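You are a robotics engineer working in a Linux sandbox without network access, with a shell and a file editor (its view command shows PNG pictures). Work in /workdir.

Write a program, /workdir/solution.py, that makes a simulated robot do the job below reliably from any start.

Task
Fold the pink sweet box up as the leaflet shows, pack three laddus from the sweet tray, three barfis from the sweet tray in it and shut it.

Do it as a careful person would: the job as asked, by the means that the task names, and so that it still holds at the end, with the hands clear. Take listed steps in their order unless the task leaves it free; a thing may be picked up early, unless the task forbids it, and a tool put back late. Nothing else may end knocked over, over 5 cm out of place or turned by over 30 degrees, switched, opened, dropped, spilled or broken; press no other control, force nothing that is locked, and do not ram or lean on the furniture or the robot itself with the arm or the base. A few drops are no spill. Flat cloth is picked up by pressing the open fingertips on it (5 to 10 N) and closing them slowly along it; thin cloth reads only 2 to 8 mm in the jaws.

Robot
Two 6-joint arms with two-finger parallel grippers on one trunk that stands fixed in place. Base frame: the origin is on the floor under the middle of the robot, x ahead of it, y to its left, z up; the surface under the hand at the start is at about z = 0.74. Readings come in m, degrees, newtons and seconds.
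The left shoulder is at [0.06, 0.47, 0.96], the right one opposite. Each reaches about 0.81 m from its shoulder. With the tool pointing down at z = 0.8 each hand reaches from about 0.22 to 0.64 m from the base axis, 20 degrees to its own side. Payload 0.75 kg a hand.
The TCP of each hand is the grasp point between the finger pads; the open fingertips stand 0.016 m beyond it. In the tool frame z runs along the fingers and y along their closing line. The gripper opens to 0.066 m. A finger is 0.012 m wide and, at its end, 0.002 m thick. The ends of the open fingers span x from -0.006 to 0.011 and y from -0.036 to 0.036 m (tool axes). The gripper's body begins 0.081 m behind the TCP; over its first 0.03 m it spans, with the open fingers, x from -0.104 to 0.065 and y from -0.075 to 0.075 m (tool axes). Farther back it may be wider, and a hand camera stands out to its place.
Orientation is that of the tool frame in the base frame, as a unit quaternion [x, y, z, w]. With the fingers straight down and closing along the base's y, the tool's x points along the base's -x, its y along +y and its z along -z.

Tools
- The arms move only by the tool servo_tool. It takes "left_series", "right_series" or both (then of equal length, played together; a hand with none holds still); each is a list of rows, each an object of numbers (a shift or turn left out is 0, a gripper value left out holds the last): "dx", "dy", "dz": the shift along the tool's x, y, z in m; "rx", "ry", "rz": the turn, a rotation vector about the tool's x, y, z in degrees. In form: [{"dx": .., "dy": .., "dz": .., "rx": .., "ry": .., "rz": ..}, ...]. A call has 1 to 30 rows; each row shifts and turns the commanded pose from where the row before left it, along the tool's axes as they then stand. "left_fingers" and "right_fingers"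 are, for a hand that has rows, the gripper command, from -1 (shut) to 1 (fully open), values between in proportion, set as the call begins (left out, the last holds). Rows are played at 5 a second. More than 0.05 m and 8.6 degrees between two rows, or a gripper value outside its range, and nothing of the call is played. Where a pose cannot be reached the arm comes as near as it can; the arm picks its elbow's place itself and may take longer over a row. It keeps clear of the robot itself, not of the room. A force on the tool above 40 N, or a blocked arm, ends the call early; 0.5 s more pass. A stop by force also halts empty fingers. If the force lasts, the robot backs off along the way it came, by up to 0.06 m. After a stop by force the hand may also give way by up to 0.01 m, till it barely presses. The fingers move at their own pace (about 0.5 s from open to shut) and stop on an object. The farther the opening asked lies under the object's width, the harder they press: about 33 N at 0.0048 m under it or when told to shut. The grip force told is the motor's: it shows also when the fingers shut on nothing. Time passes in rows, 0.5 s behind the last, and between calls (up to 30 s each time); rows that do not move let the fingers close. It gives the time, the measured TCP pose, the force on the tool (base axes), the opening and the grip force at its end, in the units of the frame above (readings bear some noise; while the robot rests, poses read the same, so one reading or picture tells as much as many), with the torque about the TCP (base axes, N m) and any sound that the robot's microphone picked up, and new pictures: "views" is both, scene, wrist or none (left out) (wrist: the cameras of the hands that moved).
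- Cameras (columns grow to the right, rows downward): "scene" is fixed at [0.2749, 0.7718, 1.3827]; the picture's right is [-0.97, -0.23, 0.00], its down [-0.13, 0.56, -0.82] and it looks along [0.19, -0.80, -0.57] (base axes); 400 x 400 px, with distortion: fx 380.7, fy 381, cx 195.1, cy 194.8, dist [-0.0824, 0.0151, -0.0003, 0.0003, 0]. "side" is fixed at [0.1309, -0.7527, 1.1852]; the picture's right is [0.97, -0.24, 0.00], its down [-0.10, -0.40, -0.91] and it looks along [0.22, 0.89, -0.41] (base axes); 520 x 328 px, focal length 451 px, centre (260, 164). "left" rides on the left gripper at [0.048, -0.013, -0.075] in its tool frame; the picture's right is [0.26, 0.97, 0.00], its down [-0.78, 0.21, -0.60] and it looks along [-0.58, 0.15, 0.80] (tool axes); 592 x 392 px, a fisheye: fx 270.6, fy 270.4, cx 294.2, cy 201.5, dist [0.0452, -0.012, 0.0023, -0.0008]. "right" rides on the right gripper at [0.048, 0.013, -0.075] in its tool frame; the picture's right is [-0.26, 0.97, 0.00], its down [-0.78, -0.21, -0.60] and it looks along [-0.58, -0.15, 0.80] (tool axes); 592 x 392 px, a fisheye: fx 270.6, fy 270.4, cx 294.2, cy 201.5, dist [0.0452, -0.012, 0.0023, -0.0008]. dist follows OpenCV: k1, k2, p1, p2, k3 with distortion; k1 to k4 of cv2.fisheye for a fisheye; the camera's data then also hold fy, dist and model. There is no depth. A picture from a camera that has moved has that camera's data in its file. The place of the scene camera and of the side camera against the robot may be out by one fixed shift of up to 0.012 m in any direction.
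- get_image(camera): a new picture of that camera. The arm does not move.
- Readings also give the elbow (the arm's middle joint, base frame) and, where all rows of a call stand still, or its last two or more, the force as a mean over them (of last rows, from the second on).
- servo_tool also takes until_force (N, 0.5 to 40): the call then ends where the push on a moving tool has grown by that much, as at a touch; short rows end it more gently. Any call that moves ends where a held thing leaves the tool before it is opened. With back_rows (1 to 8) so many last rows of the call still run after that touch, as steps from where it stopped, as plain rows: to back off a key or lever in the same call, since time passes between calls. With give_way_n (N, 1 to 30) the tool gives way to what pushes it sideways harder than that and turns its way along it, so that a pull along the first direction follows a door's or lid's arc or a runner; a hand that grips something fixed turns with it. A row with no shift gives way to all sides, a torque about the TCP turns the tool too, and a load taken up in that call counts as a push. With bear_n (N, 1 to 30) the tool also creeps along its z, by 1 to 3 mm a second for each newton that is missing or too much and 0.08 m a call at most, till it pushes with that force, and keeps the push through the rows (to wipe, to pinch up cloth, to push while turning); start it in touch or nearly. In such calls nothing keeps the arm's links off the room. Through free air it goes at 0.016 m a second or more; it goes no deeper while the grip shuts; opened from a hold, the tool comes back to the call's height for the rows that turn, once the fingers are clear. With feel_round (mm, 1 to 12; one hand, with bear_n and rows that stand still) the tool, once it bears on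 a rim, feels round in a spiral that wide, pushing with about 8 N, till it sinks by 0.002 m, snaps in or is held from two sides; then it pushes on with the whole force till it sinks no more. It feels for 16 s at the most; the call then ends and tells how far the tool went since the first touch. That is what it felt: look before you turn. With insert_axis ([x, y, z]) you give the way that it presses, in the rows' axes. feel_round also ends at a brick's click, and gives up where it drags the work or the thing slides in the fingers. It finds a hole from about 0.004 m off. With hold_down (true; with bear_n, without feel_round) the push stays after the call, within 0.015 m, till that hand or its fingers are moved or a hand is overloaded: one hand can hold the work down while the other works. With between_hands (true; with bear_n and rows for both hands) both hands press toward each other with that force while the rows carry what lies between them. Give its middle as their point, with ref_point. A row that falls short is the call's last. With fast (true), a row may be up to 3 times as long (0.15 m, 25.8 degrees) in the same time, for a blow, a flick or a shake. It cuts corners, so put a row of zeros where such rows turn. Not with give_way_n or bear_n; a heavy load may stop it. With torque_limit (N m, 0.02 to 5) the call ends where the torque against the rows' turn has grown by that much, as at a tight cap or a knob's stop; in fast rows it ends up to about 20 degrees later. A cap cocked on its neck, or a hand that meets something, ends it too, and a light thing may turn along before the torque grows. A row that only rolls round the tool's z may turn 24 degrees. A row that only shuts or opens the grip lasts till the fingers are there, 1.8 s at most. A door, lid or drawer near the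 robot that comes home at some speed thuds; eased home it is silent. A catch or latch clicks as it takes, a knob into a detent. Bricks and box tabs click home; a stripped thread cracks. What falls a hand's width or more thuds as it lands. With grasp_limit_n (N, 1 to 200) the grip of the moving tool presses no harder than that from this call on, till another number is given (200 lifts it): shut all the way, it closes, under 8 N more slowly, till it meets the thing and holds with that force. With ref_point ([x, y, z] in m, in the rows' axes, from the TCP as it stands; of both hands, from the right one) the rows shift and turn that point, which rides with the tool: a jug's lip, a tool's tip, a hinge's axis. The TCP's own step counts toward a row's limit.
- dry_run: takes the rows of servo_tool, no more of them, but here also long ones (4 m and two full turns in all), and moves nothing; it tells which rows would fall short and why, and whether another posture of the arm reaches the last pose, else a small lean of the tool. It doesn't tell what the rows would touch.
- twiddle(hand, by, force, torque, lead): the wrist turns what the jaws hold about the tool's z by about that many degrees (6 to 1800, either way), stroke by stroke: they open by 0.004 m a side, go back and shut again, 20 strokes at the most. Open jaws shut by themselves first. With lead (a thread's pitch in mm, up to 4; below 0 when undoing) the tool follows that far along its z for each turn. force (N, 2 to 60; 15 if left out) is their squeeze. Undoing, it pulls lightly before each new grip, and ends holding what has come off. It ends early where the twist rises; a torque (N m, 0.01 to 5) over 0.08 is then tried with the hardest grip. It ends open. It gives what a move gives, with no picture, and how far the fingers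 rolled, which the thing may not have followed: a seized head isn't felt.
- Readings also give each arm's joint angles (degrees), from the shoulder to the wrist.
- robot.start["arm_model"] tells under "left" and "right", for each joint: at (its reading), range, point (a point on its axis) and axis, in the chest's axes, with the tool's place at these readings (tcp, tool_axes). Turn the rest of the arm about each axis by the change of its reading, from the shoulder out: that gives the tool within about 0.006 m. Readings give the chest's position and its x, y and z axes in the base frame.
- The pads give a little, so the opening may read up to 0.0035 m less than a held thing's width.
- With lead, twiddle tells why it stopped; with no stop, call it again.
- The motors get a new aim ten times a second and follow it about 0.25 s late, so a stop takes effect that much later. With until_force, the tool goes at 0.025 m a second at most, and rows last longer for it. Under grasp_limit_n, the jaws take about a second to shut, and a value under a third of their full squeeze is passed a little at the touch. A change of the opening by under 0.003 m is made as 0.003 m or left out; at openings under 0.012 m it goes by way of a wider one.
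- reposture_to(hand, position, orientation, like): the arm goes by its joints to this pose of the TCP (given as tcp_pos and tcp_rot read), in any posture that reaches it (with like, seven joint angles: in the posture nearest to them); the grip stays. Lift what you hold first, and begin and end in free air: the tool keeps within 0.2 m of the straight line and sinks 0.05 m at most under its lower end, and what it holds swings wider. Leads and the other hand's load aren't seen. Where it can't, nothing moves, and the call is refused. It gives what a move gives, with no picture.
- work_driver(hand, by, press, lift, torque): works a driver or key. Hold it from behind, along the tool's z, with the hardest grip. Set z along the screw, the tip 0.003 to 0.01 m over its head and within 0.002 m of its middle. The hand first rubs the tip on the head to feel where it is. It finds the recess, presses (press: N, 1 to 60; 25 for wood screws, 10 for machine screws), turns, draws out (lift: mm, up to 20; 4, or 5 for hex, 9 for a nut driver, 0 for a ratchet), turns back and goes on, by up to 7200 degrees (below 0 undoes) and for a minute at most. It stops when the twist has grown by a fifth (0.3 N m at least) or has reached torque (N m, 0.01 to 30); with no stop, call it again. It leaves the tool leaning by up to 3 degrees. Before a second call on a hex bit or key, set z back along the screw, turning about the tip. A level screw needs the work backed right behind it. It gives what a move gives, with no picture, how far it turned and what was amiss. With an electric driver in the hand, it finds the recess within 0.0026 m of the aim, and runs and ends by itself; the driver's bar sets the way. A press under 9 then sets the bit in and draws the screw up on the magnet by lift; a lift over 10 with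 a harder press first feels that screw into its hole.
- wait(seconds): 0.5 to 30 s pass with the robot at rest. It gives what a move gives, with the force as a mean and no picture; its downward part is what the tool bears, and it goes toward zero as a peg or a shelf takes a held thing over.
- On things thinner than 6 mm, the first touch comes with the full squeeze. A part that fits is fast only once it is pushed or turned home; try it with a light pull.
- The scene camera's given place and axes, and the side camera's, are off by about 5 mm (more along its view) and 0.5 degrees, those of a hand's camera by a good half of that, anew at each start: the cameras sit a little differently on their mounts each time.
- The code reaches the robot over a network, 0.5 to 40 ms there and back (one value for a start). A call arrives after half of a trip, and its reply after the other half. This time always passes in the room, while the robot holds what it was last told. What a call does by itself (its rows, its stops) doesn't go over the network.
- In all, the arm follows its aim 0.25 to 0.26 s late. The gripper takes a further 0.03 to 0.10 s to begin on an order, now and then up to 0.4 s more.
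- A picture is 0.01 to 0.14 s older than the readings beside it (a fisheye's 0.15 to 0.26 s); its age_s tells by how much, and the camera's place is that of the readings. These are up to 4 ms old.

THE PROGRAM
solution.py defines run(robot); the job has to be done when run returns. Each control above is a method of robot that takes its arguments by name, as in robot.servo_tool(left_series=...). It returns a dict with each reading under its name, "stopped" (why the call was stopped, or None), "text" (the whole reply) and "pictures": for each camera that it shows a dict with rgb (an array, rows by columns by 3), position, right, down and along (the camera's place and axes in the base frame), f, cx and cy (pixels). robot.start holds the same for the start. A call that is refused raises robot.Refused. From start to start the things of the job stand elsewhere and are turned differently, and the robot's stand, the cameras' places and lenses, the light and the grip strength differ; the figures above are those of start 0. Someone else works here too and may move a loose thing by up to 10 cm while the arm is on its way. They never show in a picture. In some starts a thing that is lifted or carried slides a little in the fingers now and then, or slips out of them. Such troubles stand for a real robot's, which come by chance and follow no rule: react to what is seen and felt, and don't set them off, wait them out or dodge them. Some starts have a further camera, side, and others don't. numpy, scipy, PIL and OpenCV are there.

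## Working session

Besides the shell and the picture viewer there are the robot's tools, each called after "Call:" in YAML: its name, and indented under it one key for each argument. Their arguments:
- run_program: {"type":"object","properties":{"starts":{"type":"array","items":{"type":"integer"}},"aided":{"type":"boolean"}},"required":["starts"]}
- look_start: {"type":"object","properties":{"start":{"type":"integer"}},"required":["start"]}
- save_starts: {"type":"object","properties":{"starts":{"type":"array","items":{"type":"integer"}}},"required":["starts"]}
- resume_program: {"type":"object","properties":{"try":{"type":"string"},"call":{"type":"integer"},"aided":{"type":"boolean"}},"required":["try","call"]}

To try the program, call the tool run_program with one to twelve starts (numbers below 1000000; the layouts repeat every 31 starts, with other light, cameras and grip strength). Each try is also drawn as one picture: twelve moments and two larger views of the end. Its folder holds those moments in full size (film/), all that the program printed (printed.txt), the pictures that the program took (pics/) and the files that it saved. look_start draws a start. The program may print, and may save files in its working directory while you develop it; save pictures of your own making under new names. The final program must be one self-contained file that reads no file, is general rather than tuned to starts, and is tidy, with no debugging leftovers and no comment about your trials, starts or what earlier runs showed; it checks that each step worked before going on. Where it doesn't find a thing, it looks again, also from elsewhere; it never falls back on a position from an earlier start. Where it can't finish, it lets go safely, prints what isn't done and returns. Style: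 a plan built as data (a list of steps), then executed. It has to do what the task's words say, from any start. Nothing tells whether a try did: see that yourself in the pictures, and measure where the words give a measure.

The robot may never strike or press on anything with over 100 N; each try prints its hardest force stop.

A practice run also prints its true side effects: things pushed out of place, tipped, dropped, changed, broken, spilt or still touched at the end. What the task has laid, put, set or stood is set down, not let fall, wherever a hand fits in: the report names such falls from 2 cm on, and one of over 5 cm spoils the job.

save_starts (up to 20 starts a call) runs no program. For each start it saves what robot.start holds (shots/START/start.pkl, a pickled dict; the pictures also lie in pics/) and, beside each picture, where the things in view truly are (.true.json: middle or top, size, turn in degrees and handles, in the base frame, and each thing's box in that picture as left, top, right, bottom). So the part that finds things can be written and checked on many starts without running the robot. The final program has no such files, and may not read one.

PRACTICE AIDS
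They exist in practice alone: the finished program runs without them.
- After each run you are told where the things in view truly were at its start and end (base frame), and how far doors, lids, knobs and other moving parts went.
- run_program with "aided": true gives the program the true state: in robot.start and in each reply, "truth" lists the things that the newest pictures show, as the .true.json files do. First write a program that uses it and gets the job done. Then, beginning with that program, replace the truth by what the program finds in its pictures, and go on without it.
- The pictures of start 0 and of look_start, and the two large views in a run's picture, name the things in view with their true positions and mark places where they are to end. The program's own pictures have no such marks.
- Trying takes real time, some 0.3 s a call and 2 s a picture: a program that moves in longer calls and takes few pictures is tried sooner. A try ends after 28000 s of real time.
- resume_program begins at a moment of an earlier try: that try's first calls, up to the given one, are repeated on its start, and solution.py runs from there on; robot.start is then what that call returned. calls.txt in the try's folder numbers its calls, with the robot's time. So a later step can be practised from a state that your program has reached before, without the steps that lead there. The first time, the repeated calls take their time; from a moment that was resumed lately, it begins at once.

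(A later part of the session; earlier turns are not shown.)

Call:
run_program:
  starts: [31,33,34,35,36,37,38,40,42,43,44,45]
  aided: true

```text
start 31: the program ran to its end; ended at 991 s after 407 calls; force stops 0; side effects: none; picture: runs/083_start31/film.png
truly, at the start (base frame, m): pink sweet box middle [0.381, 0.105, 0.741], turned -58.0 degrees; laddu middle [0.314, -0.228, 0.76], turned -97.0 degrees; pink sweet box inside top [0.383, 0.106, 0.743], turned -58.0 degrees; laddu middle [0.464, -0.22, 0.76], turned -177.0 degrees; laddu middle [0.389, -0.224, 0.76], turned -137.0 degrees; barfi middle [0.46, -0.144, 0.754], turned 89.0 degrees; barfi middle [0.385, -0.148, 0.754], turned 94.0 degrees; barfi middle [0.31, -0.152, 0.754], turned 99.0 degrees; pink sweet box front wall middle [0.304, 0.056, 0.741], turned to -0.0 degrees (shut 90.0, open 0.0); pink sweet box wall top middle [0.282, 0.043, 0.741], turned to -0.0 degrees (shut 90.0, open 0.0); pink sweet box inner wall middle [0.26, 0.029, 0.741], turned to 0.0 degrees (shut 90.0, open 0.0); pink sweet box right front ear middle [0.362, -0.041, 0.741], turned to -0.0 degrees (shut 90.0, open 0.0); pink sweet box right side middle [0.442, 0.008, 0.741], turned to 0.0 degrees (shut 90.0, open 0.0); pink sweet box left front ear middle [0.241, 0.152, 0.741], turned to -0.0 degrees (shut 90.0, open 0.0); pink sweet box left side middle [0.321, 0.202, 0.741], turned to 0.0 degrees (shut 90.0, open 0.0); pink sweet box back wall middle [0.459, 0.154, 0.741], turned to -0.0 degrees (shut 90.0, open 0.0)
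truly, at the end (base frame, m): pink sweet box middle [0.337, 0.042, 0.741], turned 7.0 degrees; laddu middle [0.285, 0.065, 0.759], turned -173.0 degrees; pink sweet box inside top [0.337, 0.043, 0.743], turned 7.0 degrees; laddu middle [0.383, 0.077, 0.759], turned -96.0 degrees; laddu middle [0.334, 0.07, 0.759], turned -131.0 degrees; barfi middle [0.288, 0.021, 0.753], turned 96.0 degrees; barfi middle [0.391, 0.035, 0.753], turned 98.0 degrees; barfi middle [0.338, 0.026, 0.753], turned 97.0 degrees; pink sweet box wall top middle [0.345, -0.024, 0.787], turned to 87.4 degrees (shut 90.0, open 0.0); sweet tray middle [0.387, -0.186, 0.747], turned 92.0 degrees; pink sweet box front wall middle [0.346, -0.027, 0.764], turned to 89.4 degrees (shut 90.0, open 0.0); pink sweet box inner wall middle [0.345, -0.02, 0.765], turned to 91.6 degrees (shut 90.0, open 0.0); pink sweet box lid flap middle [0.344, -0.016, 0.767], turned to 86.3 degrees (shut 90.0, open 0.0); pink sweet box left front ear middle [0.283, -0.032, 0.764], turned to 89.6 degrees (shut 90.0, open 0.0); pink sweet box right front ear middle [0.408, -0.016, 0.764], turned to 89.6 degrees (shut 90.0, open 0.0); pink sweet box lid middle [0.336, 0.049, 0.786], turned to 93.2 degrees (shut 90.0, open 0.0)
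truly, parts that move: pink sweet box front wall turns from 90 (shut) to 0 (open) degrees: -0 at the start, -0 to 90.7 on the way, 89.4 at the end; pink sweet box wall top turns from 90 (shut) to 0 (open) degrees: -0 at the start, -0 to 94.1 on the way, 87.4 at the end; pink sweet box inner wall turns from 90 (shut) to 0 (open) degrees: 0 at the start, 0 to 110.3 on the way, 91.6 at the end; pink sweet box right front ear turns from 90 (shut) to 0 (open) degrees: -0 at the start, -4.6 to 141.3 on the way, 89.6 at the end; pink sweet box right side turns from 90 (shut) to 0 (open) degrees: 0 at the start, 0 to 136.7 on the way, 89 at the end; pink sweet box left front ear turns from 90 (shut) to 0 (open) degrees: -0 at the start, -3.6 to 144.3 on the way, 89.6 at the end; pink sweet box left side turns from 90 (shut) to 0 (open) degrees: 0 at the start, 0 to 136.2 on the way, 90.6 at the end; pink sweet box back wall turns from 90 (shut) to 0 (open) degrees: -0 at the start, -0.6 to 90.6 on the way, 87.3 at the end
The box is folded, packed and shut.

start 33: the program ran to its end; ended at 1109 s after 471 calls; force stops 0; side effects: none; picture: runs/083_start33/film.png
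truly, at the start (base frame, m): pink sweet box middle [0.403, 0.171, 0.741], turned -54.0 degrees; laddu middle [0.553, -0.127, 0.76], turned -110.0 degrees; pink sweet box inside top [0.404, 0.172, 0.743], turned -54.0 degrees; laddu middle [0.527, -0.197, 0.76], turned -70.0 degrees; laddu middle [0.501, -0.268, 0.76], turned -30.0 degrees; barfi middle [0.429, -0.241, 0.754], turned 166.0 degrees; barfi middle [0.455, -0.171, 0.754], turned 161.0 degrees; barfi middle [0.481, -0.1, 0.754], turned 156.0 degrees; pink sweet box wall top middle [0.308, 0.102, 0.741], turned to -0.0 degrees (shut 90.0, open 0.0); pink sweet box front wall middle [0.329, 0.117, 0.741], turned to -0.0 degrees (shut 90.0, open 0.0); pink sweet box inner wall middle [0.287, 0.087, 0.741], turned to 0.0 degrees (shut 90.0, open 0.0); pink sweet box right front ear middle [0.394, 0.024, 0.741], turned to -0.0 degrees (shut 90.0, open 0.0); pink sweet box right side middle [0.47, 0.079, 0.741], turned to 0.0 degrees (shut 90.0, open 0.0); pink sweet box left front ear middle [0.26, 0.208, 0.741], turned to -0.0 degrees (shut 90.0, open 0.0); pink sweet box left side middle [0.336, 0.264, 0.741], turned to 0.0 degrees (shut 90.0, open 0.0); pink sweet box back wall middle [0.477, 0.226, 0.741], turned to -0.0 degrees (shut 90.0, open 0.0)
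truly, at the end (base frame, m): pink sweet box middle [0.325, 0.048, 0.741], turned 7.0 degrees; laddu middle [0.274, 0.073, 0.759], turned -132.0 degrees; pink sweet box inside top [0.325, 0.05, 0.743], turned 7.0 degrees; laddu middle [0.369, 0.082, 0.759], turned -96.0 degrees; laddu middle [0.325, 0.077, 0.759], turned -173.0 degrees; barfi middle [0.276, 0.026, 0.753], turned 94.0 degrees; barfi middle [0.379, 0.042, 0.753], turned 97.0 degrees; barfi middle [0.326, 0.03, 0.753], turned 97.0 degrees; pink sweet box wall top middle [0.333, -0.017, 0.787], turned to 85.4 degrees (shut 90.0, open 0.0); pink sweet box front wall middle [0.334, -0.02, 0.764], turned to 89.4 degrees (shut 90.0, open 0.0); pink sweet box right front ear middle [0.396, -0.009, 0.764], turned to 89.6 degrees (shut 90.0, open 0.0); sweet tray middle [0.491, -0.184, 0.747], turned 160.0 degrees; pink sweet box inner wall middle [0.333, -0.013, 0.765], turned to 93.7 degrees (shut 90.0, open 0.0); pink sweet box lid flap middle [0.332, -0.009, 0.768], turned to 86.6 degrees (shut 90.0, open 0.0); pink sweet box left front ear middle [0.271, -0.025, 0.764], turned to 89.6 degrees (shut 90.0, open 0.0); pink sweet box lid middle [0.324, 0.055, 0.786], turned to 93.0 degrees (shut 90.0, open 0.0)
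truly, parts that move: pink sweet box wall top turns from 90 (shut) to 0 (open) degrees: -0 at the start, -0 to 93.1 on the way, 85.4 at the end; pink sweet box front wall turns from 90 (shut) to 0 (open) degrees: -0 at the start, -0 to 90.9 on the way, 89.4 at the end; pink sweet box inner wall turns from 90 (shut) to 0 (open) degrees: 0 at the start, 0 to 110.3 on the way, 93.7 at the end; pink sweet box right front ear turns from 90 (shut) to 0 (open) degrees: -0 at the start, -0 to 136.7 on the way, 89.6 at the end; pink sweet box right side turns from 90 (shut) to 0 (open) degrees: 0 at the start, 0 to 132.2 on the way, 89.7 at the end; pink sweet box left front ear turns from 90 (shut) to 0 (open) degrees: -0 at the start, -4.5 to 146.2 on the way, 89.6 at the end; pink sweet box left side turns from 90 (shut) to 0 (open) degrees: 0 at the start, 0 to 136.6 on the way, 89 at the end; pink sweet box back wall turns from 90 (shut) to 0 (open) degrees: -0 at the start, -0.3 to 90.7 on the way, 87.3 at the end
The box is folded, packed and shut.

start 34: the program ran to its end; ended at 1003 s after 404 calls; force stops 0; side effects: none; picture: runs/083_start34/film.png
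truly, at the start (base frame, m): pink sweet box middle [0.38, 0.217, 0.741], turned -98.0 degrees; laddu middle [0.331, -0.057, 0.76], turned -104.0 degrees; pink sweet box inside top [0.381, 0.216, 0.743], turned -98.0 degrees; laddu middle [0.405, -0.062, 0.76], turned -144.0 degrees; laddu middle [0.48, -0.067, 0.76], turned 176.0 degrees; barfi middle [0.485, 0.009, 0.754], turned 82.0 degrees; barfi middle [0.411, 0.014, 0.754], turned 87.0 degrees; barfi middle [0.336, 0.019, 0.754], turned 92.0 degrees; pink sweet box left side middle [0.395, 0.33, 0.741], turned to 0.0 degrees (shut 90.0, open 0.0); pink sweet box back wall middle [0.47, 0.204, 0.741], turned to -0.0 degrees (shut 90.0, open 0.0); pink sweet box left back ear middle [0.485, 0.317, 0.741], turned to 0.0 degrees (shut 90.0, open 0.0); pink sweet box front wall middle [0.289, 0.229, 0.741], turned to -0.0 degrees (shut 90.0, open 0.0); pink sweet box left front ear middle [0.301, 0.342, 0.741], turned to -0.0 degrees (shut 90.0, open 0.0); pink sweet box wall top middle [0.263, 0.232, 0.741], turned to -0.0 degrees (shut 90.0, open 0.0); pink sweet box inner wall middle [0.238, 0.236, 0.741], turned to 0.0 degrees (shut 90.0, open 0.0); pink sweet box right side middle [0.364, 0.104, 0.741], turned to 0.0 degrees (shut 90.0, open 0.0)
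truly, at the end (base frame, m): pink sweet box middle [0.317, 0.155, 0.741], turned 5.0 degrees; laddu middle [0.266, 0.182, 0.759], turned -96.0 degrees; pink sweet box inside top [0.317, 0.156, 0.743], turned 5.0 degrees; laddu middle [0.362, 0.188, 0.759], turned -135.0 degrees; laddu middle [0.316, 0.184, 0.759], turned -176.0 degrees; barfi middle [0.269, 0.136, 0.753], turned 92.0 degrees; barfi middle [0.371, 0.142, 0.753], turned 98.0 degrees; barfi middle [0.318, 0.139, 0.753], turned 95.0 degrees; sweet tray middle [0.408, -0.024, 0.747], turned 86.0 degrees; pink sweet box back wall middle [0.311, 0.224, 0.764], turned to 87.3 degrees (shut 90.0, open 0.0); pink sweet box right back ear middle [0.377, 0.226, 0.764], turned to 89.4 degrees (shut 90.0, open 0.0); pink sweet box wall top middle [0.323, 0.089, 0.787], turned to 86.8 degrees (shut 90.0, open 0.0); pink sweet box left back ear middle [0.245, 0.215, 0.764], turned to 89.4 degrees (shut 90.0, open 0.0); pink sweet box front wall middle [0.323, 0.085, 0.764], turned to 89.4 degrees (shut 90.0, open 0.0); pink sweet box lid middle [0.316, 0.162, 0.785], turned to 93.8 degrees (shut 90.0, open 0.0); pink sweet box right front ear middle [0.385, 0.094, 0.764], turned to 89.6 degrees (shut 90.0, open 0.0)
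truly, parts that move: pink sweet box left side turns from 90 (shut) to 0 (open) degrees: 0 at the start, 0 to 137.9 on the way, 90.7 at the end; pink sweet box back wall turns from 90 (shut) to 0 (open) degrees: -0 at the start, -0.8 to 90.6 on the way, 87.3 at the end; pink sweet box left back ear turns from 90 (shut) to 0 (open) degrees: 0 at the start, -7.2 to 152.5 on the way, 89.4 at the end; pink sweet box front wall turns from 90 (shut) to 0 (open) degrees: -0 at the start, -0 to 90.7 on the way, 89.4 at the end; pink sweet box left front ear turns from 90 (shut) to 0 (open) degrees: -0 at the start, -7.2 to 144.9 on the way, 89.6 at the end; pink sweet box wall top turns from 90 (shut) to 0 (open) degrees: -0 at the start, -0 to 94 on the way, 86.8 at the end; pink sweet box inner wall turns from 90 (shut) to 0 (open) degrees: 0 at the start, 0 to 110.3 on the way, 92.3 at the end; pink sweet box right side turns from 90 (shut) to 0 (open) degrees: 0 at the start, 0 to 136.3 on the way, 89.6 at the end
The box is folded, packed and shut.

start 35: the program ran to its end; ended at 1047 s after 427 calls; force stops 0; side effects: none; picture: runs/083_start35/film.png
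truly, at the start (base frame, m): pink sweet box middle [0.465, 0.113, 0.741], turned -7.0 degrees; laddu middle [0.505, -0.147, 0.76], turned 24.0 degrees; pink sweet box inside top [0.465, 0.115, 0.743], turned -7.0 degrees; laddu middle [0.577, -0.168, 0.76], turned 64.0 degrees; laddu middle [0.433, -0.125, 0.76], turned -16.0 degrees; barfi middle [0.555, -0.241, 0.754], turned -100.0 degrees; barfi middle [0.411, -0.198, 0.754], turned -110.0 degrees; barfi middle [0.483, -0.219, 0.754], turned -105.0 degrees; pink sweet box left side middle [0.351, 0.127, 0.741], turned to 0.0 degrees (shut 90.0, open 0.0); pink sweet box left front ear middle [0.34, 0.034, 0.741], turned to -0.0 degrees (shut 90.0, open 0.0); sweet tray middle [0.494, -0.183, 0.747], turned -106.0 degrees; pink sweet box front wall middle [0.453, 0.022, 0.741], turned to -0.0 degrees (shut 90.0, open 0.0); pink sweet box left back ear middle [0.363, 0.218, 0.741], turned to 0.0 degrees (shut 90.0, open 0.0); pink sweet box wall top middle [0.45, -0.004, 0.741], turned to -0.0 degrees (shut 90.0, open 0.0); pink sweet box inner wall middle [0.447, -0.029, 0.741], turned to 0.0 degrees (shut 90.0, open 0.0); pink sweet box back wall middle [0.476, 0.204, 0.741], turned to -0.0 degrees (shut 90.0, open 0.0)
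truly, at the end (base frame, m): pink sweet box middle [0.324, 0.039, 0.741], turned 7.0 degrees; laddu middle [0.273, 0.064, 0.759], turned 85.0 degrees; pink sweet box inside top [0.324, 0.041, 0.743], turned 7.0 degrees; laddu middle [0.369, 0.072, 0.759], turned 49.0 degrees; laddu middle [0.322, 0.069, 0.759], turned 6.0 degrees; barfi middle [0.277, 0.02, 0.753], turned -84.0 degrees; barfi middle [0.378, 0.031, 0.753], turned -81.0 degrees; barfi middle [0.329, 0.024, 0.753], turned -83.0 degrees; pink sweet box wall top middle [0.332, -0.026, 0.787], turned to 84.8 degrees (shut 90.0, open 0.0); pink sweet box front wall middle [0.332, -0.03, 0.764], turned to 89.4 degrees (shut 90.0, open 0.0); pink sweet box lid flap middle [0.331, -0.018, 0.769], turned to 87.2 degrees (shut 90.0, open 0.0); pink sweet box right front ear middle [0.395, -0.019, 0.764], turned to 89.6 degrees (shut 90.0, open 0.0); pink sweet box inner wall middle [0.332, -0.023, 0.765], turned to 94.2 degrees (shut 90.0, open 0.0); sweet tray middle [0.49, -0.182, 0.747], turned -106.0 degrees; pink sweet box left front ear middle [0.27, -0.034, 0.764], turned to 89.6 degrees (shut 90.0, open 0.0); pink sweet box lid middle [0.323, 0.046, 0.787], turned to 92.3 degrees (shut 90.0, open 0.0)
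truly, parts that move: pink sweet box left side turns from 90 (shut) to 0 (open) degrees: 0 at the start, 0 to 136.7 on the way, 90.5 at the end; pink sweet box left front ear turns from 90 (shut) to 0 (open) degrees: -0 at the start, -4.7 to 138.6 on the way, 89.6 at the end; pink sweet box front wall turns from 90 (shut) to 0 (open) degrees: -0 at the start, -0 to 90.7 on the way, 89.4 at the end; pink sweet box left back ear turns from 90 (shut) to 0 (open) degrees: 0 at the start, -4.7 to 146.6 on the way, 89.4 at the end; pink sweet box wall top turns from 90 (shut) to 0 (open) degrees: -0 at the start, -0 to 93.9 on the way, 84.8 at the end; pink sweet box inner wall turns from 90 (shut) to 0 (open) degrees: 0 at the start, 0 to 110.2 on the way, 94.2 at the end; pink sweet box back wall turns from 90 (shut) to 0 (open) degrees: -0 at the start, -0.5 to 90.5 on the way, 87.2 at the end; pink sweet box left lid wing turns from 90 (shut) to 0 (open) degrees: 0 at the start, 0 to 172 on the way, 102.3 at the end
The box is folded, packed and shut.

start 36: the program ran to its end; ended at 986 s after 401 calls; force stops 0; side effects: none; picture: runs/083_start36/film.png
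truly, at the start (base frame, m): pink sweet box middle [0.36, 0.084, 0.741], turned -68.0 degrees; laddu middle [0.409, -0.263, 0.76], turned 143.0 degrees; pink sweet box inside top [0.362, 0.085, 0.743], turned -68.0 degrees; laddu middle [0.393, -0.19, 0.76], turned -177.0 degrees; laddu middle [0.425, -0.336, 0.76], turned 103.0 degrees; barfi middle [0.499, -0.32, 0.754], turned 9.0 degrees; barfi middle [0.467, -0.174, 0.754], turned 19.0 degrees; barfi middle [0.483, -0.247, 0.754], turned 14.0 degrees; pink sweet box front wall middle [0.275, 0.05, 0.741], turned to -0.0 degrees (shut 90.0, open 0.0); pink sweet box right side middle [0.403, -0.022, 0.741], turned to 0.0 degrees (shut 90.0, open 0.0); pink sweet box wall top middle [0.251, 0.04, 0.741], turned to -0.0 degrees (shut 90.0, open 0.0); pink sweet box back wall middle [0.445, 0.119, 0.741], turned to -0.0 degrees (shut 90.0, open 0.0); pink sweet box right front ear middle [0.316, -0.057, 0.741], turned to -0.0 degrees (shut 90.0, open 0.0); pink sweet box inner wall middle [0.228, 0.03, 0.741], turned to 0.0 degrees (shut 90.0, open 0.0); pink sweet box left side middle [0.317, 0.19, 0.741], turned to 0.0 degrees (shut 90.0, open 0.0); pink sweet box right back ear middle [0.487, 0.013, 0.741], turned to 0.0 degrees (shut 90.0, open 0.0)
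truly, at the end (base frame, m): pink sweet box middle [0.321, 0.038, 0.741], turned 4.0 degrees; laddu middle [0.27, 0.064, 0.759], turned 172.0 degrees; pink sweet box inside top [0.32, 0.039, 0.743], turned 4.0 degrees; laddu middle [0.32, 0.067, 0.759], turned 144.0 degrees; laddu middle [0.367, 0.069, 0.759], turned 163.0 degrees; barfi middle [0.272, 0.018, 0.753], turned 3.0 degrees; barfi middle [0.374, 0.028, 0.753], turned 5.0 degrees; barfi middle [0.323, 0.024, 0.753], turned 4.0 degrees; pink sweet box wall top middle [0.326, -0.028, 0.787], turned to 88.1 degrees (shut 90.0, open 0.0); pink sweet box lid flap middle [0.325, -0.02, 0.769], turned to 86.9 degrees (shut 90.0, open 0.0); pink sweet box front wall middle [0.326, -0.032, 0.764], turned to 89.3 degrees (shut 90.0, open 0.0); pink sweet box inner wall middle [0.325, -0.024, 0.765], turned to 91.0 degrees (shut 90.0, open 0.0); pink sweet box left front ear middle [0.263, -0.033, 0.764], turned to 89.6 degrees (shut 90.0, open 0.0); pink sweet box lid middle [0.32, 0.045, 0.787], turned to 92.6 degrees (shut 90.0, open 0.0); pink sweet box right front ear middle [0.388, -0.023, 0.764], turned to 89.6 degrees (shut 90.0, open 0.0); pink sweet box left lid wing middle [0.237, 0.036, 0.77], turned to 102.2 degrees (shut 90.0, open 0.0)
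truly, parts that move: pink sweet box front wall turns from 90 (shut) to 0 (open) degrees: -0 at the start, -0 to 90.7 on the way, 89.3 at the end; pink sweet box right side turns from 90 (shut) to 0 (open) degrees: 0 at the start, 0 to 136.5 on the way, 89 at the end; pink sweet box wall top turns from 90 (shut) to 0 (open) degrees: -0 at the start, -0 to 94.1 on the way, 88.1 at the end; pink sweet box back wall turns from 90 (shut) to 0 (open) degrees: -0 at the start, -0.2 to 90.5 on the way, 87.2 at the end; pink sweet box right front ear turns from 90 (shut) to 0 (open) degrees: -0 at the start, -4.3 to 138.3 on the way, 89.6 at the end; pink sweet box inner wall turns from 90 (shut) to 0 (open) degrees: 0 at the start, 0 to 110.5 on the way, 91 at the end; pink sweet box left side turns from 90 (shut) to 0 (open) degrees: 0 at the start, 0 to 136.1 on the way, 89.7 at the end; pink sweet box right back ear turns from 90 (shut) to 0 (open) degrees: 0 at the start, -4.3 to 153 on the way, 89.4 at the end
The box is folded, packed and shut.

start 37: the program ran to its end; ended at 999 s after 408 calls; force stops 0; side effects: none; picture: runs/083_start37/film.png
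truly, at the start (base frame, m): pink sweet box middle [0.378, 0.214, 0.741], turned -104.0 degrees; laddu middle [0.399, -0.158, 0.76], turned -90.0 degrees; pink sweet box inside top [0.38, 0.214, 0.743], turned -104.0 degrees; laddu middle [0.547, -0.131, 0.76], turned -170.0 degrees; laddu middle [0.473, -0.144, 0.76], turned -130.0 degrees; barfi middle [0.459, -0.07, 0.754], turned 101.0 degrees; barfi middle [0.533, -0.056, 0.754], turned 96.0 degrees; barfi middle [0.385, -0.083, 0.754], turned 106.0 degrees; pink sweet box right side middle [0.35, 0.104, 0.741], turned to 0.0 degrees (shut 90.0, open 0.0); pink sweet box right front ear middle [0.259, 0.128, 0.741], turned to -0.0 degrees (shut 90.0, open 0.0); pink sweet box front wall middle [0.289, 0.237, 0.741], turned to -0.0 degrees (shut 90.0, open 0.0); sweet tray middle [0.466, -0.107, 0.747], turned 100.0 degrees; pink sweet box wall top middle [0.264, 0.244, 0.741], turned to -0.0 degrees (shut 90.0, open 0.0); pink sweet box inner wall middle [0.24, 0.25, 0.741], turned to 0.0 degrees (shut 90.0, open 0.0); pink sweet box right back ear middle [0.438, 0.081, 0.741], turned to 0.0 degrees (shut 90.0, open 0.0); pink sweet box back wall middle [0.467, 0.192, 0.741], turned to -0.0 degrees (shut 90.0, open 0.0)
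truly, at the end (base frame, m): pink sweet box middle [0.328, 0.048, 0.741], turned 7.0 degrees; laddu middle [0.274, 0.074, 0.759], turned -132.0 degrees; pink sweet box inside top [0.327, 0.05, 0.743], turned 7.0 degrees; laddu middle [0.372, 0.082, 0.759], turned -176.0 degrees; laddu middle [0.326, 0.078, 0.759], turned -109.0 degrees; barfi middle [0.278, 0.029, 0.753], turned 94.0 degrees; barfi middle [0.381, 0.038, 0.753], turned 99.0 degrees; barfi middle [0.331, 0.032, 0.753], turned 98.0 degrees; pink sweet box wall top middle [0.336, -0.017, 0.787], turned to 87.3 degrees (shut 90.0, open 0.0); pink sweet box lid flap middle [0.335, -0.009, 0.776], turned to 89.3 degrees (shut 90.0, open 0.0); pink sweet box front wall middle [0.336, -0.02, 0.764], turned to 89.3 degrees (shut 90.0, open 0.0); pink sweet box right front ear middle [0.398, -0.009, 0.764], turned to 89.6 degrees (shut 90.0, open 0.0); sweet tray middle [0.466, -0.099, 0.747], turned 100.0 degrees; pink sweet box inner wall middle [0.335, -0.013, 0.765], turned to 91.8 degrees (shut 90.0, open 0.0); pink sweet box left front ear middle [0.273, -0.025, 0.764], turned to 89.6 degrees (shut 90.0, open 0.0); pink sweet box lid middle [0.327, 0.056, 0.791], turned to 89.4 degrees (shut 90.0, open 0.0)
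truly, parts that move: pink sweet box right side turns from 90 (shut) to 0 (open) degrees: 0 at the start, 0 to 140.4 on the way, 89 at the end; pink sweet box right front ear turns from 90 (shut) to 0 (open) degrees: -0 at the start, -12.4 to 145.9 on the way, 89.6 at the end; pink sweet box front wall turns from 90 (shut) to 0 (open) degrees: -0 at the start, -0 to 90.7 on the way, 89.3 at the end; pink sweet box wall top turns from 90 (shut) to 0 (open) degrees: -0 at the start, -0 to 94.5 on the way, 87.3 at the end; pink sweet box inner wall turns from 90 (shut) to 0 (open) degrees: 0 at the start, 0 to 110.1 on the way, 91.8 at the end; pink sweet box right back ear turns from 90 (shut) to 0 (open) degrees: 0 at the start, -12.4 to 157.8 on the way, 89.3 at the end; pink sweet box back wall turns from 90 (shut) to 0 (open) degrees: -0 at the start, -0.8 to 90.7 on the way, 86.9 at the end; pink sweet box left front ear turns from 90 (shut) to 0 (open) degrees: -0 at the start, -3.5 to 143.3 on the way, 89.6 at the end
The box is folded, packed and shut.

start 38: the program ran to its end; ended at 984 s after 401 calls; force stops 0; side effects: none; picture: runs/083_start38/film.png
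truly, at the start (base frame, m): pink sweet box middle [0.358, 0.209, 0.741], turned -52.0 degrees; laddu middle [0.521, -0.16, 0.76], turned 10.0 degrees; pink sweet box inside top [0.36, 0.21, 0.743], turned -52.0 degrees; laddu middle [0.586, -0.197, 0.76], turned 50.0 degrees; laddu middle [0.456, -0.122, 0.76], turned -30.0 degrees; barfi middle [0.418, -0.188, 0.754], turned -124.0 degrees; barfi middle [0.483, -0.226, 0.754], turned -119.0 degrees; barfi middle [0.548, -0.263, 0.754], turned -114.0 degrees; sweet tray middle [0.502, -0.193, 0.747], turned -120.0 degrees; pink sweet box right front ear middle [0.354, 0.061, 0.741], turned to -0.0 degrees (shut 90.0, open 0.0); pink sweet box right side middle [0.429, 0.119, 0.741], turned to 0.0 degrees (shut 90.0, open 0.0); pink sweet box front wall middle [0.286, 0.152, 0.741], turned to -0.0 degrees (shut 90.0, open 0.0); pink sweet box wall top middle [0.266, 0.136, 0.741], turned to -0.0 degrees (shut 90.0, open 0.0); pink sweet box inner wall middle [0.246, 0.121, 0.741], turned to 0.0 degrees (shut 90.0, open 0.0); pink sweet box right back ear middle [0.5, 0.175, 0.741], turned to 0.0 degrees (shut 90.0, open 0.0); pink sweet box back wall middle [0.431, 0.265, 0.741], turned to -0.0 degrees (shut 90.0, open 0.0)
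truly, at the end (base frame, m): pink sweet box middle [0.322, 0.033, 0.741], turned 4.0 degrees; laddu middle [0.271, 0.059, 0.759], turned 44.0 degrees; pink sweet box inside top [0.322, 0.035, 0.743], turned 4.0 degrees; laddu middle [0.369, 0.06, 0.759], turned 87.0 degrees; laddu middle [0.321, 0.062, 0.759], turned 5.0 degrees; barfi middle [0.27, 0.018, 0.753], turned -88.0 degrees; barfi middle [0.318, 0.021, 0.753], turned -90.0 degrees; barfi middle [0.371, 0.012, 0.753], turned -85.0 degrees; pink sweet box wall top middle [0.328, -0.033, 0.787], turned to 83.0 degrees (shut 90.0, open 0.0); pink sweet box right front ear middle [0.39, -0.028, 0.764], turned to 89.6 degrees (shut 90.0, open 0.0); pink sweet box lid flap middle [0.327, -0.025, 0.774], turned to 88.5 degrees (shut 90.0, open 0.0); pink sweet box front wall middle [0.328, -0.036, 0.764], turned to 89.4 degrees (shut 90.0, open 0.0); pink sweet box inner wall middle [0.327, -0.029, 0.765], turned to 96.0 degrees (shut 90.0, open 0.0); sweet tray middle [0.503, -0.188, 0.747], turned -120.0 degrees; pink sweet box left front ear middle [0.265, -0.038, 0.764], turned to 89.6 degrees (shut 90.0, open 0.0); pink sweet box lid middle [0.322, 0.04, 0.789], turned to 90.6 degrees (shut 90.0, open 0.0)
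truly, parts that move: pink sweet box right front ear turns from 90 (shut) to 0 (open) degrees: -0 at the start, -8 to 141.9 on the way, 89.6 at the end; pink sweet box right side turns from 90 (shut) to 0 (open) degrees: 0 at the start, 0 to 138.2 on the way, 88.8 at the end; pink sweet box front wall turns from 90 (shut) to 0 (open) degrees: -0 at the start, -0 to 90.7 on the way, 89.4 at the end; pink sweet box wall top turns from 90 (shut) to 0 (open) degrees: -0 at the start, -0 to 90.5 on the way, 83 at the end; pink sweet box inner wall turns from 90 (shut) to 0 (open) degrees: 0 at the start, 0 to 110.2 on the way, 96 at the end; pink sweet box right back ear turns from 90 (shut) to 0 (open) degrees: 0 at the start, -7.9 to 159.3 on the way, 89.3 at the end; pink sweet box back wall turns from 90 (shut) to 0 (open) degrees: -0 at the start, -0.3 to 90.7 on the way, 87.1 at the end; pink sweet box left front ear turns from 90 (shut) to 0 (open) degrees: -0 at the start, -3.2 to 143.3 on the way, 89.6 at the end
The box is folded, packed and shut.

start 40: the program ran to its end; ended at 1106 s after 477 calls; force stops 1, the hardest at 40 N; side effects: none; picture: runs/083_start40/film.png
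truly, at the start (base frame, m): pink sweet box middle [0.355, 0.147, 0.741], turned -82.0 degrees; laddu middle [0.435, -0.211, 0.76], turned -44.0 degrees; pink sweet box inside top [0.357, 0.147, 0.743], turned -82.0 degrees; laddu middle [0.518, -0.087, 0.76], turned -124.0 degrees; laddu middle [0.477, -0.149, 0.76], turned -84.0 degrees; barfi middle [0.372, -0.169, 0.754], turned 152.0 degrees; barfi middle [0.455, -0.045, 0.754], turned 142.0 degrees; barfi middle [0.413, -0.107, 0.754], turned 147.0 degrees; pink sweet box right side middle [0.371, 0.034, 0.741], turned to 0.0 degrees (shut 90.0, open 0.0); pink sweet box right front ear middle [0.277, 0.021, 0.741], turned to -0.0 degrees (shut 90.0, open 0.0); pink sweet box front wall middle [0.264, 0.134, 0.741], turned to -0.0 degrees (shut 90.0, open 0.0); pink sweet box wall top middle [0.238, 0.131, 0.741], turned to -0.0 degrees (shut 90.0, open 0.0); sweet tray middle [0.445, -0.128, 0.747], turned 146.0 degrees; pink sweet box right back ear middle [0.461, 0.047, 0.741], turned to 0.0 degrees (shut 90.0, open 0.0); pink sweet box back wall middle [0.446, 0.159, 0.741], turned to -0.0 degrees (shut 90.0, open 0.0); pink sweet box inner wall middle [0.213, 0.127, 0.741], turned to 0.0 degrees (shut 90.0, open 0.0)
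truly, at the end (base frame, m): pink sweet box middle [0.322, 0.093, 0.741], turned 4.0 degrees; laddu middle [0.272, 0.118, 0.759], turned -135.0 degrees; pink sweet box inside top [0.322, 0.094, 0.743], turned 4.0 degrees; laddu middle [0.37, 0.124, 0.759], turned -177.0 degrees; laddu middle [0.321, 0.123, 0.759], turned -97.0 degrees; barfi middle [0.276, 0.076, 0.753], turned 92.0 degrees; barfi middle [0.376, 0.081, 0.753], turned 96.0 degrees; barfi middle [0.326, 0.078, 0.753], turned 94.0 degrees; sweet tray middle [0.443, -0.128, 0.747], turned 146.0 degrees; pink sweet box wall top middle [0.327, 0.027, 0.787], turned to 86.6 degrees (shut 90.0, open 0.0); pink sweet box front wall middle [0.327, 0.024, 0.764], turned to 89.4 degrees (shut 90.0, open 0.0); pink sweet box right front ear middle [0.39, 0.031, 0.764], turned to 89.6 degrees (shut 90.0, open 0.0); pink sweet box inner wall middle [0.327, 0.031, 0.765], turned to 92.6 degrees (shut 90.0, open 0.0); pink sweet box lid flap middle [0.326, 0.035, 0.765], turned to 85.3 degrees (shut 90.0, open 0.0); pink sweet box left front ear middle [0.264, 0.023, 0.764], turned to 89.6 degrees (shut 90.0, open 0.0); pink sweet box lid middle [0.322, 0.1, 0.785], turned to 94.1 degrees (shut 90.0, open 0.0)
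truly, parts that move: pink sweet box right side turns from 90 (shut) to 0 (open) degrees: 0 at the start, 0 to 137.1 on the way, 89.6 at the end; pink sweet box right front ear turns from 90 (shut) to 0 (open) degrees: -0 at the start, -5.5 to 143.3 on the way, 89.6 at the end; pink sweet box front wall turns from 90 (shut) to 0 (open) degrees: -0 at the start, -0 to 90.5 on the way, 89.4 at the end; pink sweet box wall top turns from 90 (shut) to 0 (open) degrees: -0 at the start, -0 to 94.1 on the way, 86.6 at the end; pink sweet box right back ear turns from 90 (shut) to 0 (open) degrees: 0 at the start, -5.5 to 153.1 on the way, 89.4 at the end; pink sweet box back wall turns from 90 (shut) to 0 (open) degrees: -0 at the start, -0.3 to 90.5 on the way, 87.3 at the end; pink sweet box inner wall turns from 90 (shut) to 0 (open) degrees: 0 at the start, 0 to 110.2 on the way, 92.6 at the end; pink sweet box left front ear turns from 90 (shut) to 0 (open) degrees: -0 at the start, -2.9 to 142.4 on the way, 89.6 at the end
The box is folded, packed and shut.

start 42: the program ran to its end; ended at 1091 s after 452 calls; force stops 0; side effects: none; picture: runs/083_start42/film.png
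truly, at the start (base frame, m): pink sweet box middle [0.427, 0.224, 0.741], turned 12.0 degrees; laddu middle [0.383, -0.173, 0.76], turned -132.0 degrees; pink sweet box inside top [0.426, 0.226, 0.743], turned 12.0 degrees; laddu middle [0.309, -0.184, 0.76], turned -92.0 degrees; laddu middle [0.458, -0.162, 0.76], turned -172.0 degrees; barfi middle [0.298, -0.108, 0.754], turned 104.0 degrees; barfi middle [0.446, -0.086, 0.754], turned 94.0 degrees; barfi middle [0.372, -0.097, 0.754], turned 99.0 degrees; pink sweet box front wall middle [0.446, 0.134, 0.741], turned to -0.0 degrees (shut 90.0, open 0.0); pink sweet box left front ear middle [0.334, 0.108, 0.741], turned to -0.0 degrees (shut 90.0, open 0.0); pink sweet box left side middle [0.315, 0.201, 0.741], turned to 0.0 degrees (shut 90.0, open 0.0); pink sweet box wall top middle [0.451, 0.109, 0.741], turned to -0.0 degrees (shut 90.0, open 0.0); pink sweet box inner wall middle [0.456, 0.084, 0.741], turned to 0.0 degrees (shut 90.0, open 0.0); pink sweet box back wall middle [0.408, 0.314, 0.741], turned to -0.0 degrees (shut 90.0, open 0.0); pink sweet box left back ear middle [0.297, 0.29, 0.741], turned to 0.0 degrees (shut 90.0, open 0.0); pink sweet box right front ear middle [0.558, 0.155, 0.741], turned to -0.0 degrees (shut 90.0, open 0.0)
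truly, at the end (base frame, m): pink sweet box middle [0.321, 0.043, 0.741], turned 1.0 degrees; laddu middle [0.271, 0.071, 0.759], turned -176.0 degrees; pink sweet box inside top [0.32, 0.045, 0.743], turned 1.0 degrees; laddu middle [0.37, 0.072, 0.759], turned -136.0 degrees; laddu middle [0.32, 0.073, 0.759], turned -98.0 degrees; barfi middle [0.265, 0.03, 0.753], turned 86.0 degrees; barfi middle [0.372, 0.03, 0.753], turned 94.0 degrees; barfi middle [0.321, 0.027, 0.753], turned 91.0 degrees; pink sweet box wall top middle [0.322, -0.023, 0.787], turned to 83.7 degrees (shut 90.0, open 0.0); sweet tray middle [0.376, -0.124, 0.747], turned 99.0 degrees; pink sweet box front wall middle [0.322, -0.026, 0.764], turned to 89.4 degrees (shut 90.0, open 0.0); pink sweet box right front ear middle [0.385, -0.022, 0.764], turned to 89.6 degrees (shut 90.0, open 0.0); pink sweet box inner wall middle [0.322, -0.019, 0.765], turned to 95.4 degrees (shut 90.0, open 0.0); pink sweet box lid flap middle [0.322, -0.015, 0.763], turned to 84.5 degrees (shut 90.0, open 0.0); pink sweet box left front ear middle [0.259, -0.024, 0.764], turned to 89.6 degrees (shut 90.0, open 0.0); pink sweet box lid middle [0.32, 0.05, 0.784], turned to 95.1 degrees (shut 90.0, open 0.0)
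truly, parts that move: pink sweet box front wall turns from 90 (shut) to 0 (open) degrees: -0 at the start, -0 to 90.7 on the way, 89.4 at the end; pink sweet box left front ear turns from 90 (shut) to 0 (open) degrees: -0 at the start, -0.6 to 140.3 on the way, 89.6 at the end; pink sweet box left side turns from 90 (shut) to 0 (open) degrees: 0 at the start, 0 to 134.4 on the way, 88.8 at the end; pink sweet box wall top turns from 90 (shut) to 0 (open) degrees: -0 at the start, -0 to 91.8 on the way, 83.7 at the end; pink sweet box inner wall turns from 90 (shut) to 0 (open) degrees: 0 at the start, 0 to 110.1 on the way, 95.4 at the end; pink sweet box back wall turns from 90 (shut) to 0 (open) degrees: -0 at the start, -0.4 to 90.6 on the way, 87.4 at the end; pink sweet box left back ear turns from 90 (shut) to 0 (open) degrees: 0 at the start, -0.5 to 143.7 on the way, 89.4 at the end; pink sweet box right front ear turns from 90 (shut) to 0 (open) degrees: -0 at the start, -10.2 to 136.2 on the way, 89.6 at the end
The box is folded, packed and shut.

start 43: the program ran to its end; ended at 1079 s after 439 calls; force stops 0; side effects: none; picture: runs/083_start43/film.png
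truly, at the start (base frame, m): pink sweet box middle [0.322, 0.218, 0.741], turned 7.0 degrees; laddu middle [0.391, -0.168, 0.76], turned -113.0 degrees; pink sweet box inside top [0.322, 0.219, 0.743], turned 7.0 degrees; laddu middle [0.324, -0.201, 0.76], turned -73.0 degrees; laddu middle [0.458, -0.134, 0.76], turned -153.0 degrees; barfi middle [0.29, -0.133, 0.754], turned 123.0 degrees; barfi middle [0.357, -0.1, 0.754], turned 118.0 degrees; barfi middle [0.424, -0.066, 0.754], turned 113.0 degrees; pink sweet box front wall middle [0.333, 0.127, 0.741], turned to -0.0 degrees (shut 90.0, open 0.0); pink sweet box wall top middle [0.336, 0.101, 0.741], turned to -0.0 degrees (shut 90.0, open 0.0); pink sweet box inner wall middle [0.338, 0.076, 0.741], turned to 0.0 degrees (shut 90.0, open 0.0); pink sweet box right front ear middle [0.446, 0.137, 0.741], turned to -0.0 degrees (shut 90.0, open 0.0); pink sweet box left front ear middle [0.22, 0.111, 0.741], turned to -0.0 degrees (shut 90.0, open 0.0); pink sweet box right side middle [0.435, 0.231, 0.741], turned to 0.0 degrees (shut 90.0, open 0.0); pink sweet box left side middle [0.208, 0.205, 0.741], turned to 0.0 degrees (shut 90.0, open 0.0); sweet tray middle [0.374, -0.134, 0.747], turned 117.0 degrees
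truly, at the end (base frame, m): pink sweet box middle [0.336, 0.066, 0.741], turned 5.0 degrees; laddu middle [0.286, 0.093, 0.759], turned -133.0 degrees; pink sweet box inside top [0.336, 0.067, 0.743], turned 5.0 degrees; laddu middle [0.382, 0.098, 0.759], turned -174.0 degrees; laddu middle [0.335, 0.095, 0.759], turned -95.0 degrees; barfi middle [0.289, 0.049, 0.753], turned 94.0 degrees; barfi middle [0.388, 0.059, 0.753], turned 96.0 degrees; barfi middle [0.339, 0.052, 0.753], turned 95.0 degrees; sweet tray middle [0.371, -0.135, 0.747], turned 117.0 degrees; pink sweet box wall top middle [0.342, 0.0, 0.787], turned to 85.2 degrees (shut 90.0, open 0.0); pink sweet box front wall middle [0.342, -0.003, 0.764], turned to 89.4 degrees (shut 90.0, open 0.0); pink sweet box inner wall middle [0.342, 0.004, 0.765], turned to 93.9 degrees (shut 90.0, open 0.0); pink sweet box lid flap middle [0.341, 0.008, 0.763], turned to 84.5 degrees (shut 90.0, open 0.0); pink sweet box right front ear middle [0.405, 0.006, 0.764], turned to 89.6 degrees (shut 90.0, open 0.0); pink sweet box left front ear middle [0.28, -0.006, 0.764], turned to 89.6 degrees (shut 90.0, open 0.0); pink sweet box lid middle [0.335, 0.073, 0.784], turned to 95.0 degrees (shut 90.0, open 0.0)
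truly, parts that move: pink sweet box front wall turns from 90 (shut) to 0 (open) degrees: -0 at the start, -0 to 90.8 on the way, 89.4 at the end; pink sweet box wall top turns from 90 (shut) to 0 (open) degrees: -0 at the start, -0 to 93.2 on the way, 85.2 at the end; pink sweet box inner wall turns from 90 (shut) to 0 (open) degrees: 0 at the start, 0 to 110.2 on the way, 93.9 at the end; pink sweet box right front ear turns from 90 (shut) to 0 (open) degrees: -0 at the start, -3.4 to 138.7 on the way, 89.6 at the end; pink sweet box left front ear turns from 90 (shut) to 0 (open) degrees: -0 at the start, -1.6 to 143.5 on the way, 89.6 at the end; pink sweet box right side turns from 90 (shut) to 0 (open) degrees: 0 at the start, 0 to 136.1 on the way, 88.9 at the end; pink sweet box left side turns from 90 (shut) to 0 (open) degrees: 0 at the start, 0 to 135.1 on the way, 90.9 at the end; pink sweet box back wall turns from 90 (shut) to 0 (open) degrees: -0 at the start, -0.6 to 90.6 on the way, 87.4 at the end
The box is folded, packed and shut.

start 44: the program ran to its end; ended at 1038 s after 423 calls; force stops 0; side effects: none; picture: runs/083_start44/film.png
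truly, at the start (base frame, m): pink sweet box middle [0.427, 0.261, 0.741], turned -31.0 degrees; laddu middle [0.329, -0.086, 0.76], turned 43.0 degrees; pink sweet box inside top [0.428, 0.263, 0.743], turned -31.0 degrees; laddu middle [0.384, -0.034, 0.76], turned 83.0 degrees; laddu middle [0.438, 0.017, 0.76], turned 123.0 degrees; barfi middle [0.436, -0.09, 0.754], turned -46.0 degrees; barfi middle [0.381, -0.141, 0.754], turned -51.0 degrees; barfi middle [0.49, -0.039, 0.754], turned -41.0 degrees; sweet tray middle [0.41, -0.062, 0.747], turned -47.0 degrees; pink sweet box back wall middle [0.475, 0.34, 0.741], turned to -0.0 degrees (shut 90.0, open 0.0); pink sweet box left side middle [0.329, 0.321, 0.741], turned to 0.0 degrees (shut 90.0, open 0.0); pink sweet box front wall middle [0.379, 0.183, 0.741], turned to -0.0 degrees (shut 90.0, open 0.0); pink sweet box wall top middle [0.365, 0.161, 0.741], turned to -0.0 degrees (shut 90.0, open 0.0); pink sweet box right side middle [0.524, 0.202, 0.741], turned to 0.0 degrees (shut 90.0, open 0.0); pink sweet box left back ear middle [0.377, 0.399, 0.741], turned to 0.0 degrees (shut 90.0, open 0.0); pink sweet box left front ear middle [0.28, 0.24, 0.741], turned to -0.0 degrees (shut 90.0, open 0.0)
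truly, at the end (base frame, m): pink sweet box middle [0.322, 0.155, 0.741], turned 4.0 degrees; laddu middle [0.27, 0.18, 0.759], turned 85.0 degrees; pink sweet box inside top [0.322, 0.156, 0.743], turned 4.0 degrees; laddu middle [0.367, 0.186, 0.759], turned 45.0 degrees; laddu middle [0.321, 0.185, 0.759], turned 5.0 degrees; barfi middle [0.272, 0.138, 0.753], turned -90.0 degrees; barfi middle [0.374, 0.141, 0.753], turned -85.0 degrees; barfi middle [0.323, 0.139, 0.753], turned -85.0 degrees; sweet tray middle [0.409, -0.064, 0.747], turned -47.0 degrees; pink sweet box back wall middle [0.316, 0.225, 0.764], turned to 87.4 degrees (shut 90.0, open 0.0); pink sweet box right back ear middle [0.383, 0.226, 0.764], turned to 89.4 degrees (shut 90.0, open 0.0); pink sweet box wall top middle [0.327, 0.089, 0.787], turned to 86.9 degrees (shut 90.0, open 0.0); pink sweet box left back ear middle [0.251, 0.215, 0.764], turned to 89.4 degrees (shut 90.0, open 0.0); pink sweet box lid middle [0.321, 0.162, 0.785], turned to 94.2 degrees (shut 90.0, open 0.0); pink sweet box front wall middle [0.327, 0.086, 0.764], turned to 89.4 degrees (shut 90.0, open 0.0); pink sweet box right front ear middle [0.39, 0.094, 0.764], turned to 89.6 degrees (shut 90.0, open 0.0)
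truly, parts that move: pink sweet box back wall turns from 90 (shut) to 0 (open) degrees: -0 at the start, -0.2 to 90.5 on the way, 87.4 at the end; pink sweet box left side turns from 90 (shut) to 0 (open) degrees: 0 at the start, 0 to 137.5 on the way, 90.1 at the end; pink sweet box front wall turns from 90 (shut) to 0 (open) degrees: -0 at the start, -0 to 90.7 on the way, 89.4 at the end; pink sweet box wall top turns from 90 (shut) to 0 (open) degrees: -0 at the start, -0 to 91.7 on the way, 86.9 at the end; pink sweet box right side turns from 90 (shut) to 0 (open) degrees: 0 at the start, 0 to 135.4 on the way, 89.6 at the end; pink sweet box left back ear turns from 90 (shut) to 0 (open) degrees: 0 at the start, -6.3 to 150.4 on the way, 89.4 at the end; pink sweet box left front ear turns from 90 (shut) to 0 (open) degrees: -0 at the start, -6.4 to 143.2 on the way, 89.6 at the end; pink sweet box right back ear turns from 90 (shut) to 0 (open) degrees: 0 at the start, -2.1 to 151.2 on the way, 89.4 at the end
The box is folded, packed and shut.

start 45: the program ran to its end; ended at 1006 s after 410 calls; force stops 0; side effects: none; picture: runs/083_start45/film.png
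truly, at the start (base frame, m): pink sweet box middle [0.311, 0.193, 0.741], turned -58.0 degrees; laddu middle [0.401, -0.158, 0.76], turned -63.0 degrees; pink sweet box inside top [0.313, 0.194, 0.743], turned -58.0 degrees; laddu middle [0.383, -0.231, 0.76], turned -23.0 degrees; laddu middle [0.418, -0.085, 0.76], turned -103.0 degrees; barfi middle [0.327, -0.14, 0.754], turned 168.0 degrees; barfi middle [0.309, -0.213, 0.754], turned 173.0 degrees; barfi middle [0.344, -0.067, 0.754], turned 163.0 degrees; pink sweet box right side middle [0.372, 0.096, 0.741], turned to 0.0 degrees (shut 90.0, open 0.0); pink sweet box right back ear middle [0.449, 0.144, 0.741], turned to 0.0 degrees (shut 90.0, open 0.0); pink sweet box back wall middle [0.389, 0.241, 0.741], turned to -0.0 degrees (shut 90.0, open 0.0); pink sweet box right front ear middle [0.292, 0.046, 0.741], turned to -0.0 degrees (shut 90.0, open 0.0); pink sweet box right lid wing middle [0.52, 0.2, 0.741], turned to 0.0 degrees (shut 90.0, open 0.0); pink sweet box front wall middle [0.234, 0.144, 0.741], turned to -0.0 degrees (shut 90.0, open 0.0); pink sweet box lid middle [0.463, 0.287, 0.741], turned to -0.0 degrees (shut 90.0, open 0.0); pink sweet box wall top middle [0.212, 0.13, 0.741], turned to -0.0 degrees (shut 90.0, open 0.0)
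truly, at the end (base frame, m): pink sweet box middle [0.32, 0.073, 0.741], turned 6.0 degrees; laddu middle [0.268, 0.101, 0.759], turned -130.0 degrees; pink sweet box inside top [0.32, 0.075, 0.743], turned 6.0 degrees; laddu middle [0.364, 0.106, 0.759], turned -176.0 degrees; laddu middle [0.317, 0.104, 0.759], turned -94.0 degrees; barfi middle [0.271, 0.052, 0.753], turned 93.0 degrees; barfi middle [0.373, 0.064, 0.753], turned 97.0 degrees; barfi middle [0.321, 0.06, 0.753], turned 97.0 degrees; sweet tray middle [0.36, -0.149, 0.747], turned 166.0 degrees; pink sweet box wall top middle [0.327, 0.008, 0.787], turned to 86.5 degrees (shut 90.0, open 0.0); pink sweet box front wall middle [0.328, 0.005, 0.764], turned to 89.4 degrees (shut 90.0, open 0.0); pink sweet box lid flap middle [0.326, 0.016, 0.771], turned to 87.7 degrees (shut 90.0, open 0.0); pink sweet box inner wall middle [0.327, 0.012, 0.765], turned to 92.6 degrees (shut 90.0, open 0.0); pink sweet box right front ear middle [0.39, 0.015, 0.764], turned to 89.6 degrees (shut 90.0, open 0.0); pink sweet box left front ear middle [0.265, 0.001, 0.764], turned to 89.6 degrees (shut 90.0, open 0.0); pink sweet box lid middle [0.319, 0.081, 0.788], turned to 91.6 degrees (shut 90.0, open 0.0)
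truly, parts that move: pink sweet box right side turns from 90 (shut) to 0 (open) degrees: 0 at the start, 0 to 138.6 on the way, 89.5 at the end; pink sweet box right back ear turns from 90 (shut) to 0 (open) degrees: 0 at the start, -8.6 to 152.5 on the way, 89.3 at the end; pink sweet box back wall turns from 90 (shut) to 0 (open) degrees: -0 at the start, -0.7 to 90.7 on the way, 87.1 at the end; pink sweet box right front ear turns from 90 (shut) to 0 (open) degrees: -0 at the start, -8.6 to 137.1 on the way, 89.6 at the end; pink sweet box right lid wing turns from 90 (shut) to 0 (open) degrees: 0 at the start, -0.1 to 172 on the way, 102.9 at the end; pink sweet box front wall turns from 90 (shut) to 0 (open) degrees: -0 at the start, -0 to 90.7 on the way, 89.4 at the end; pink sweet box lid turns from 90 (shut) to 0 (open) degrees: -0 at the start, -0.3 to 91.9 on the way, 91.6 at the end; pink sweet box wall top turns from 90 (shut) to 0 (open) degrees: -0 at the start, -0 to 94 on the way, 86.5 at the end
The box is folded, packed and shut.
```

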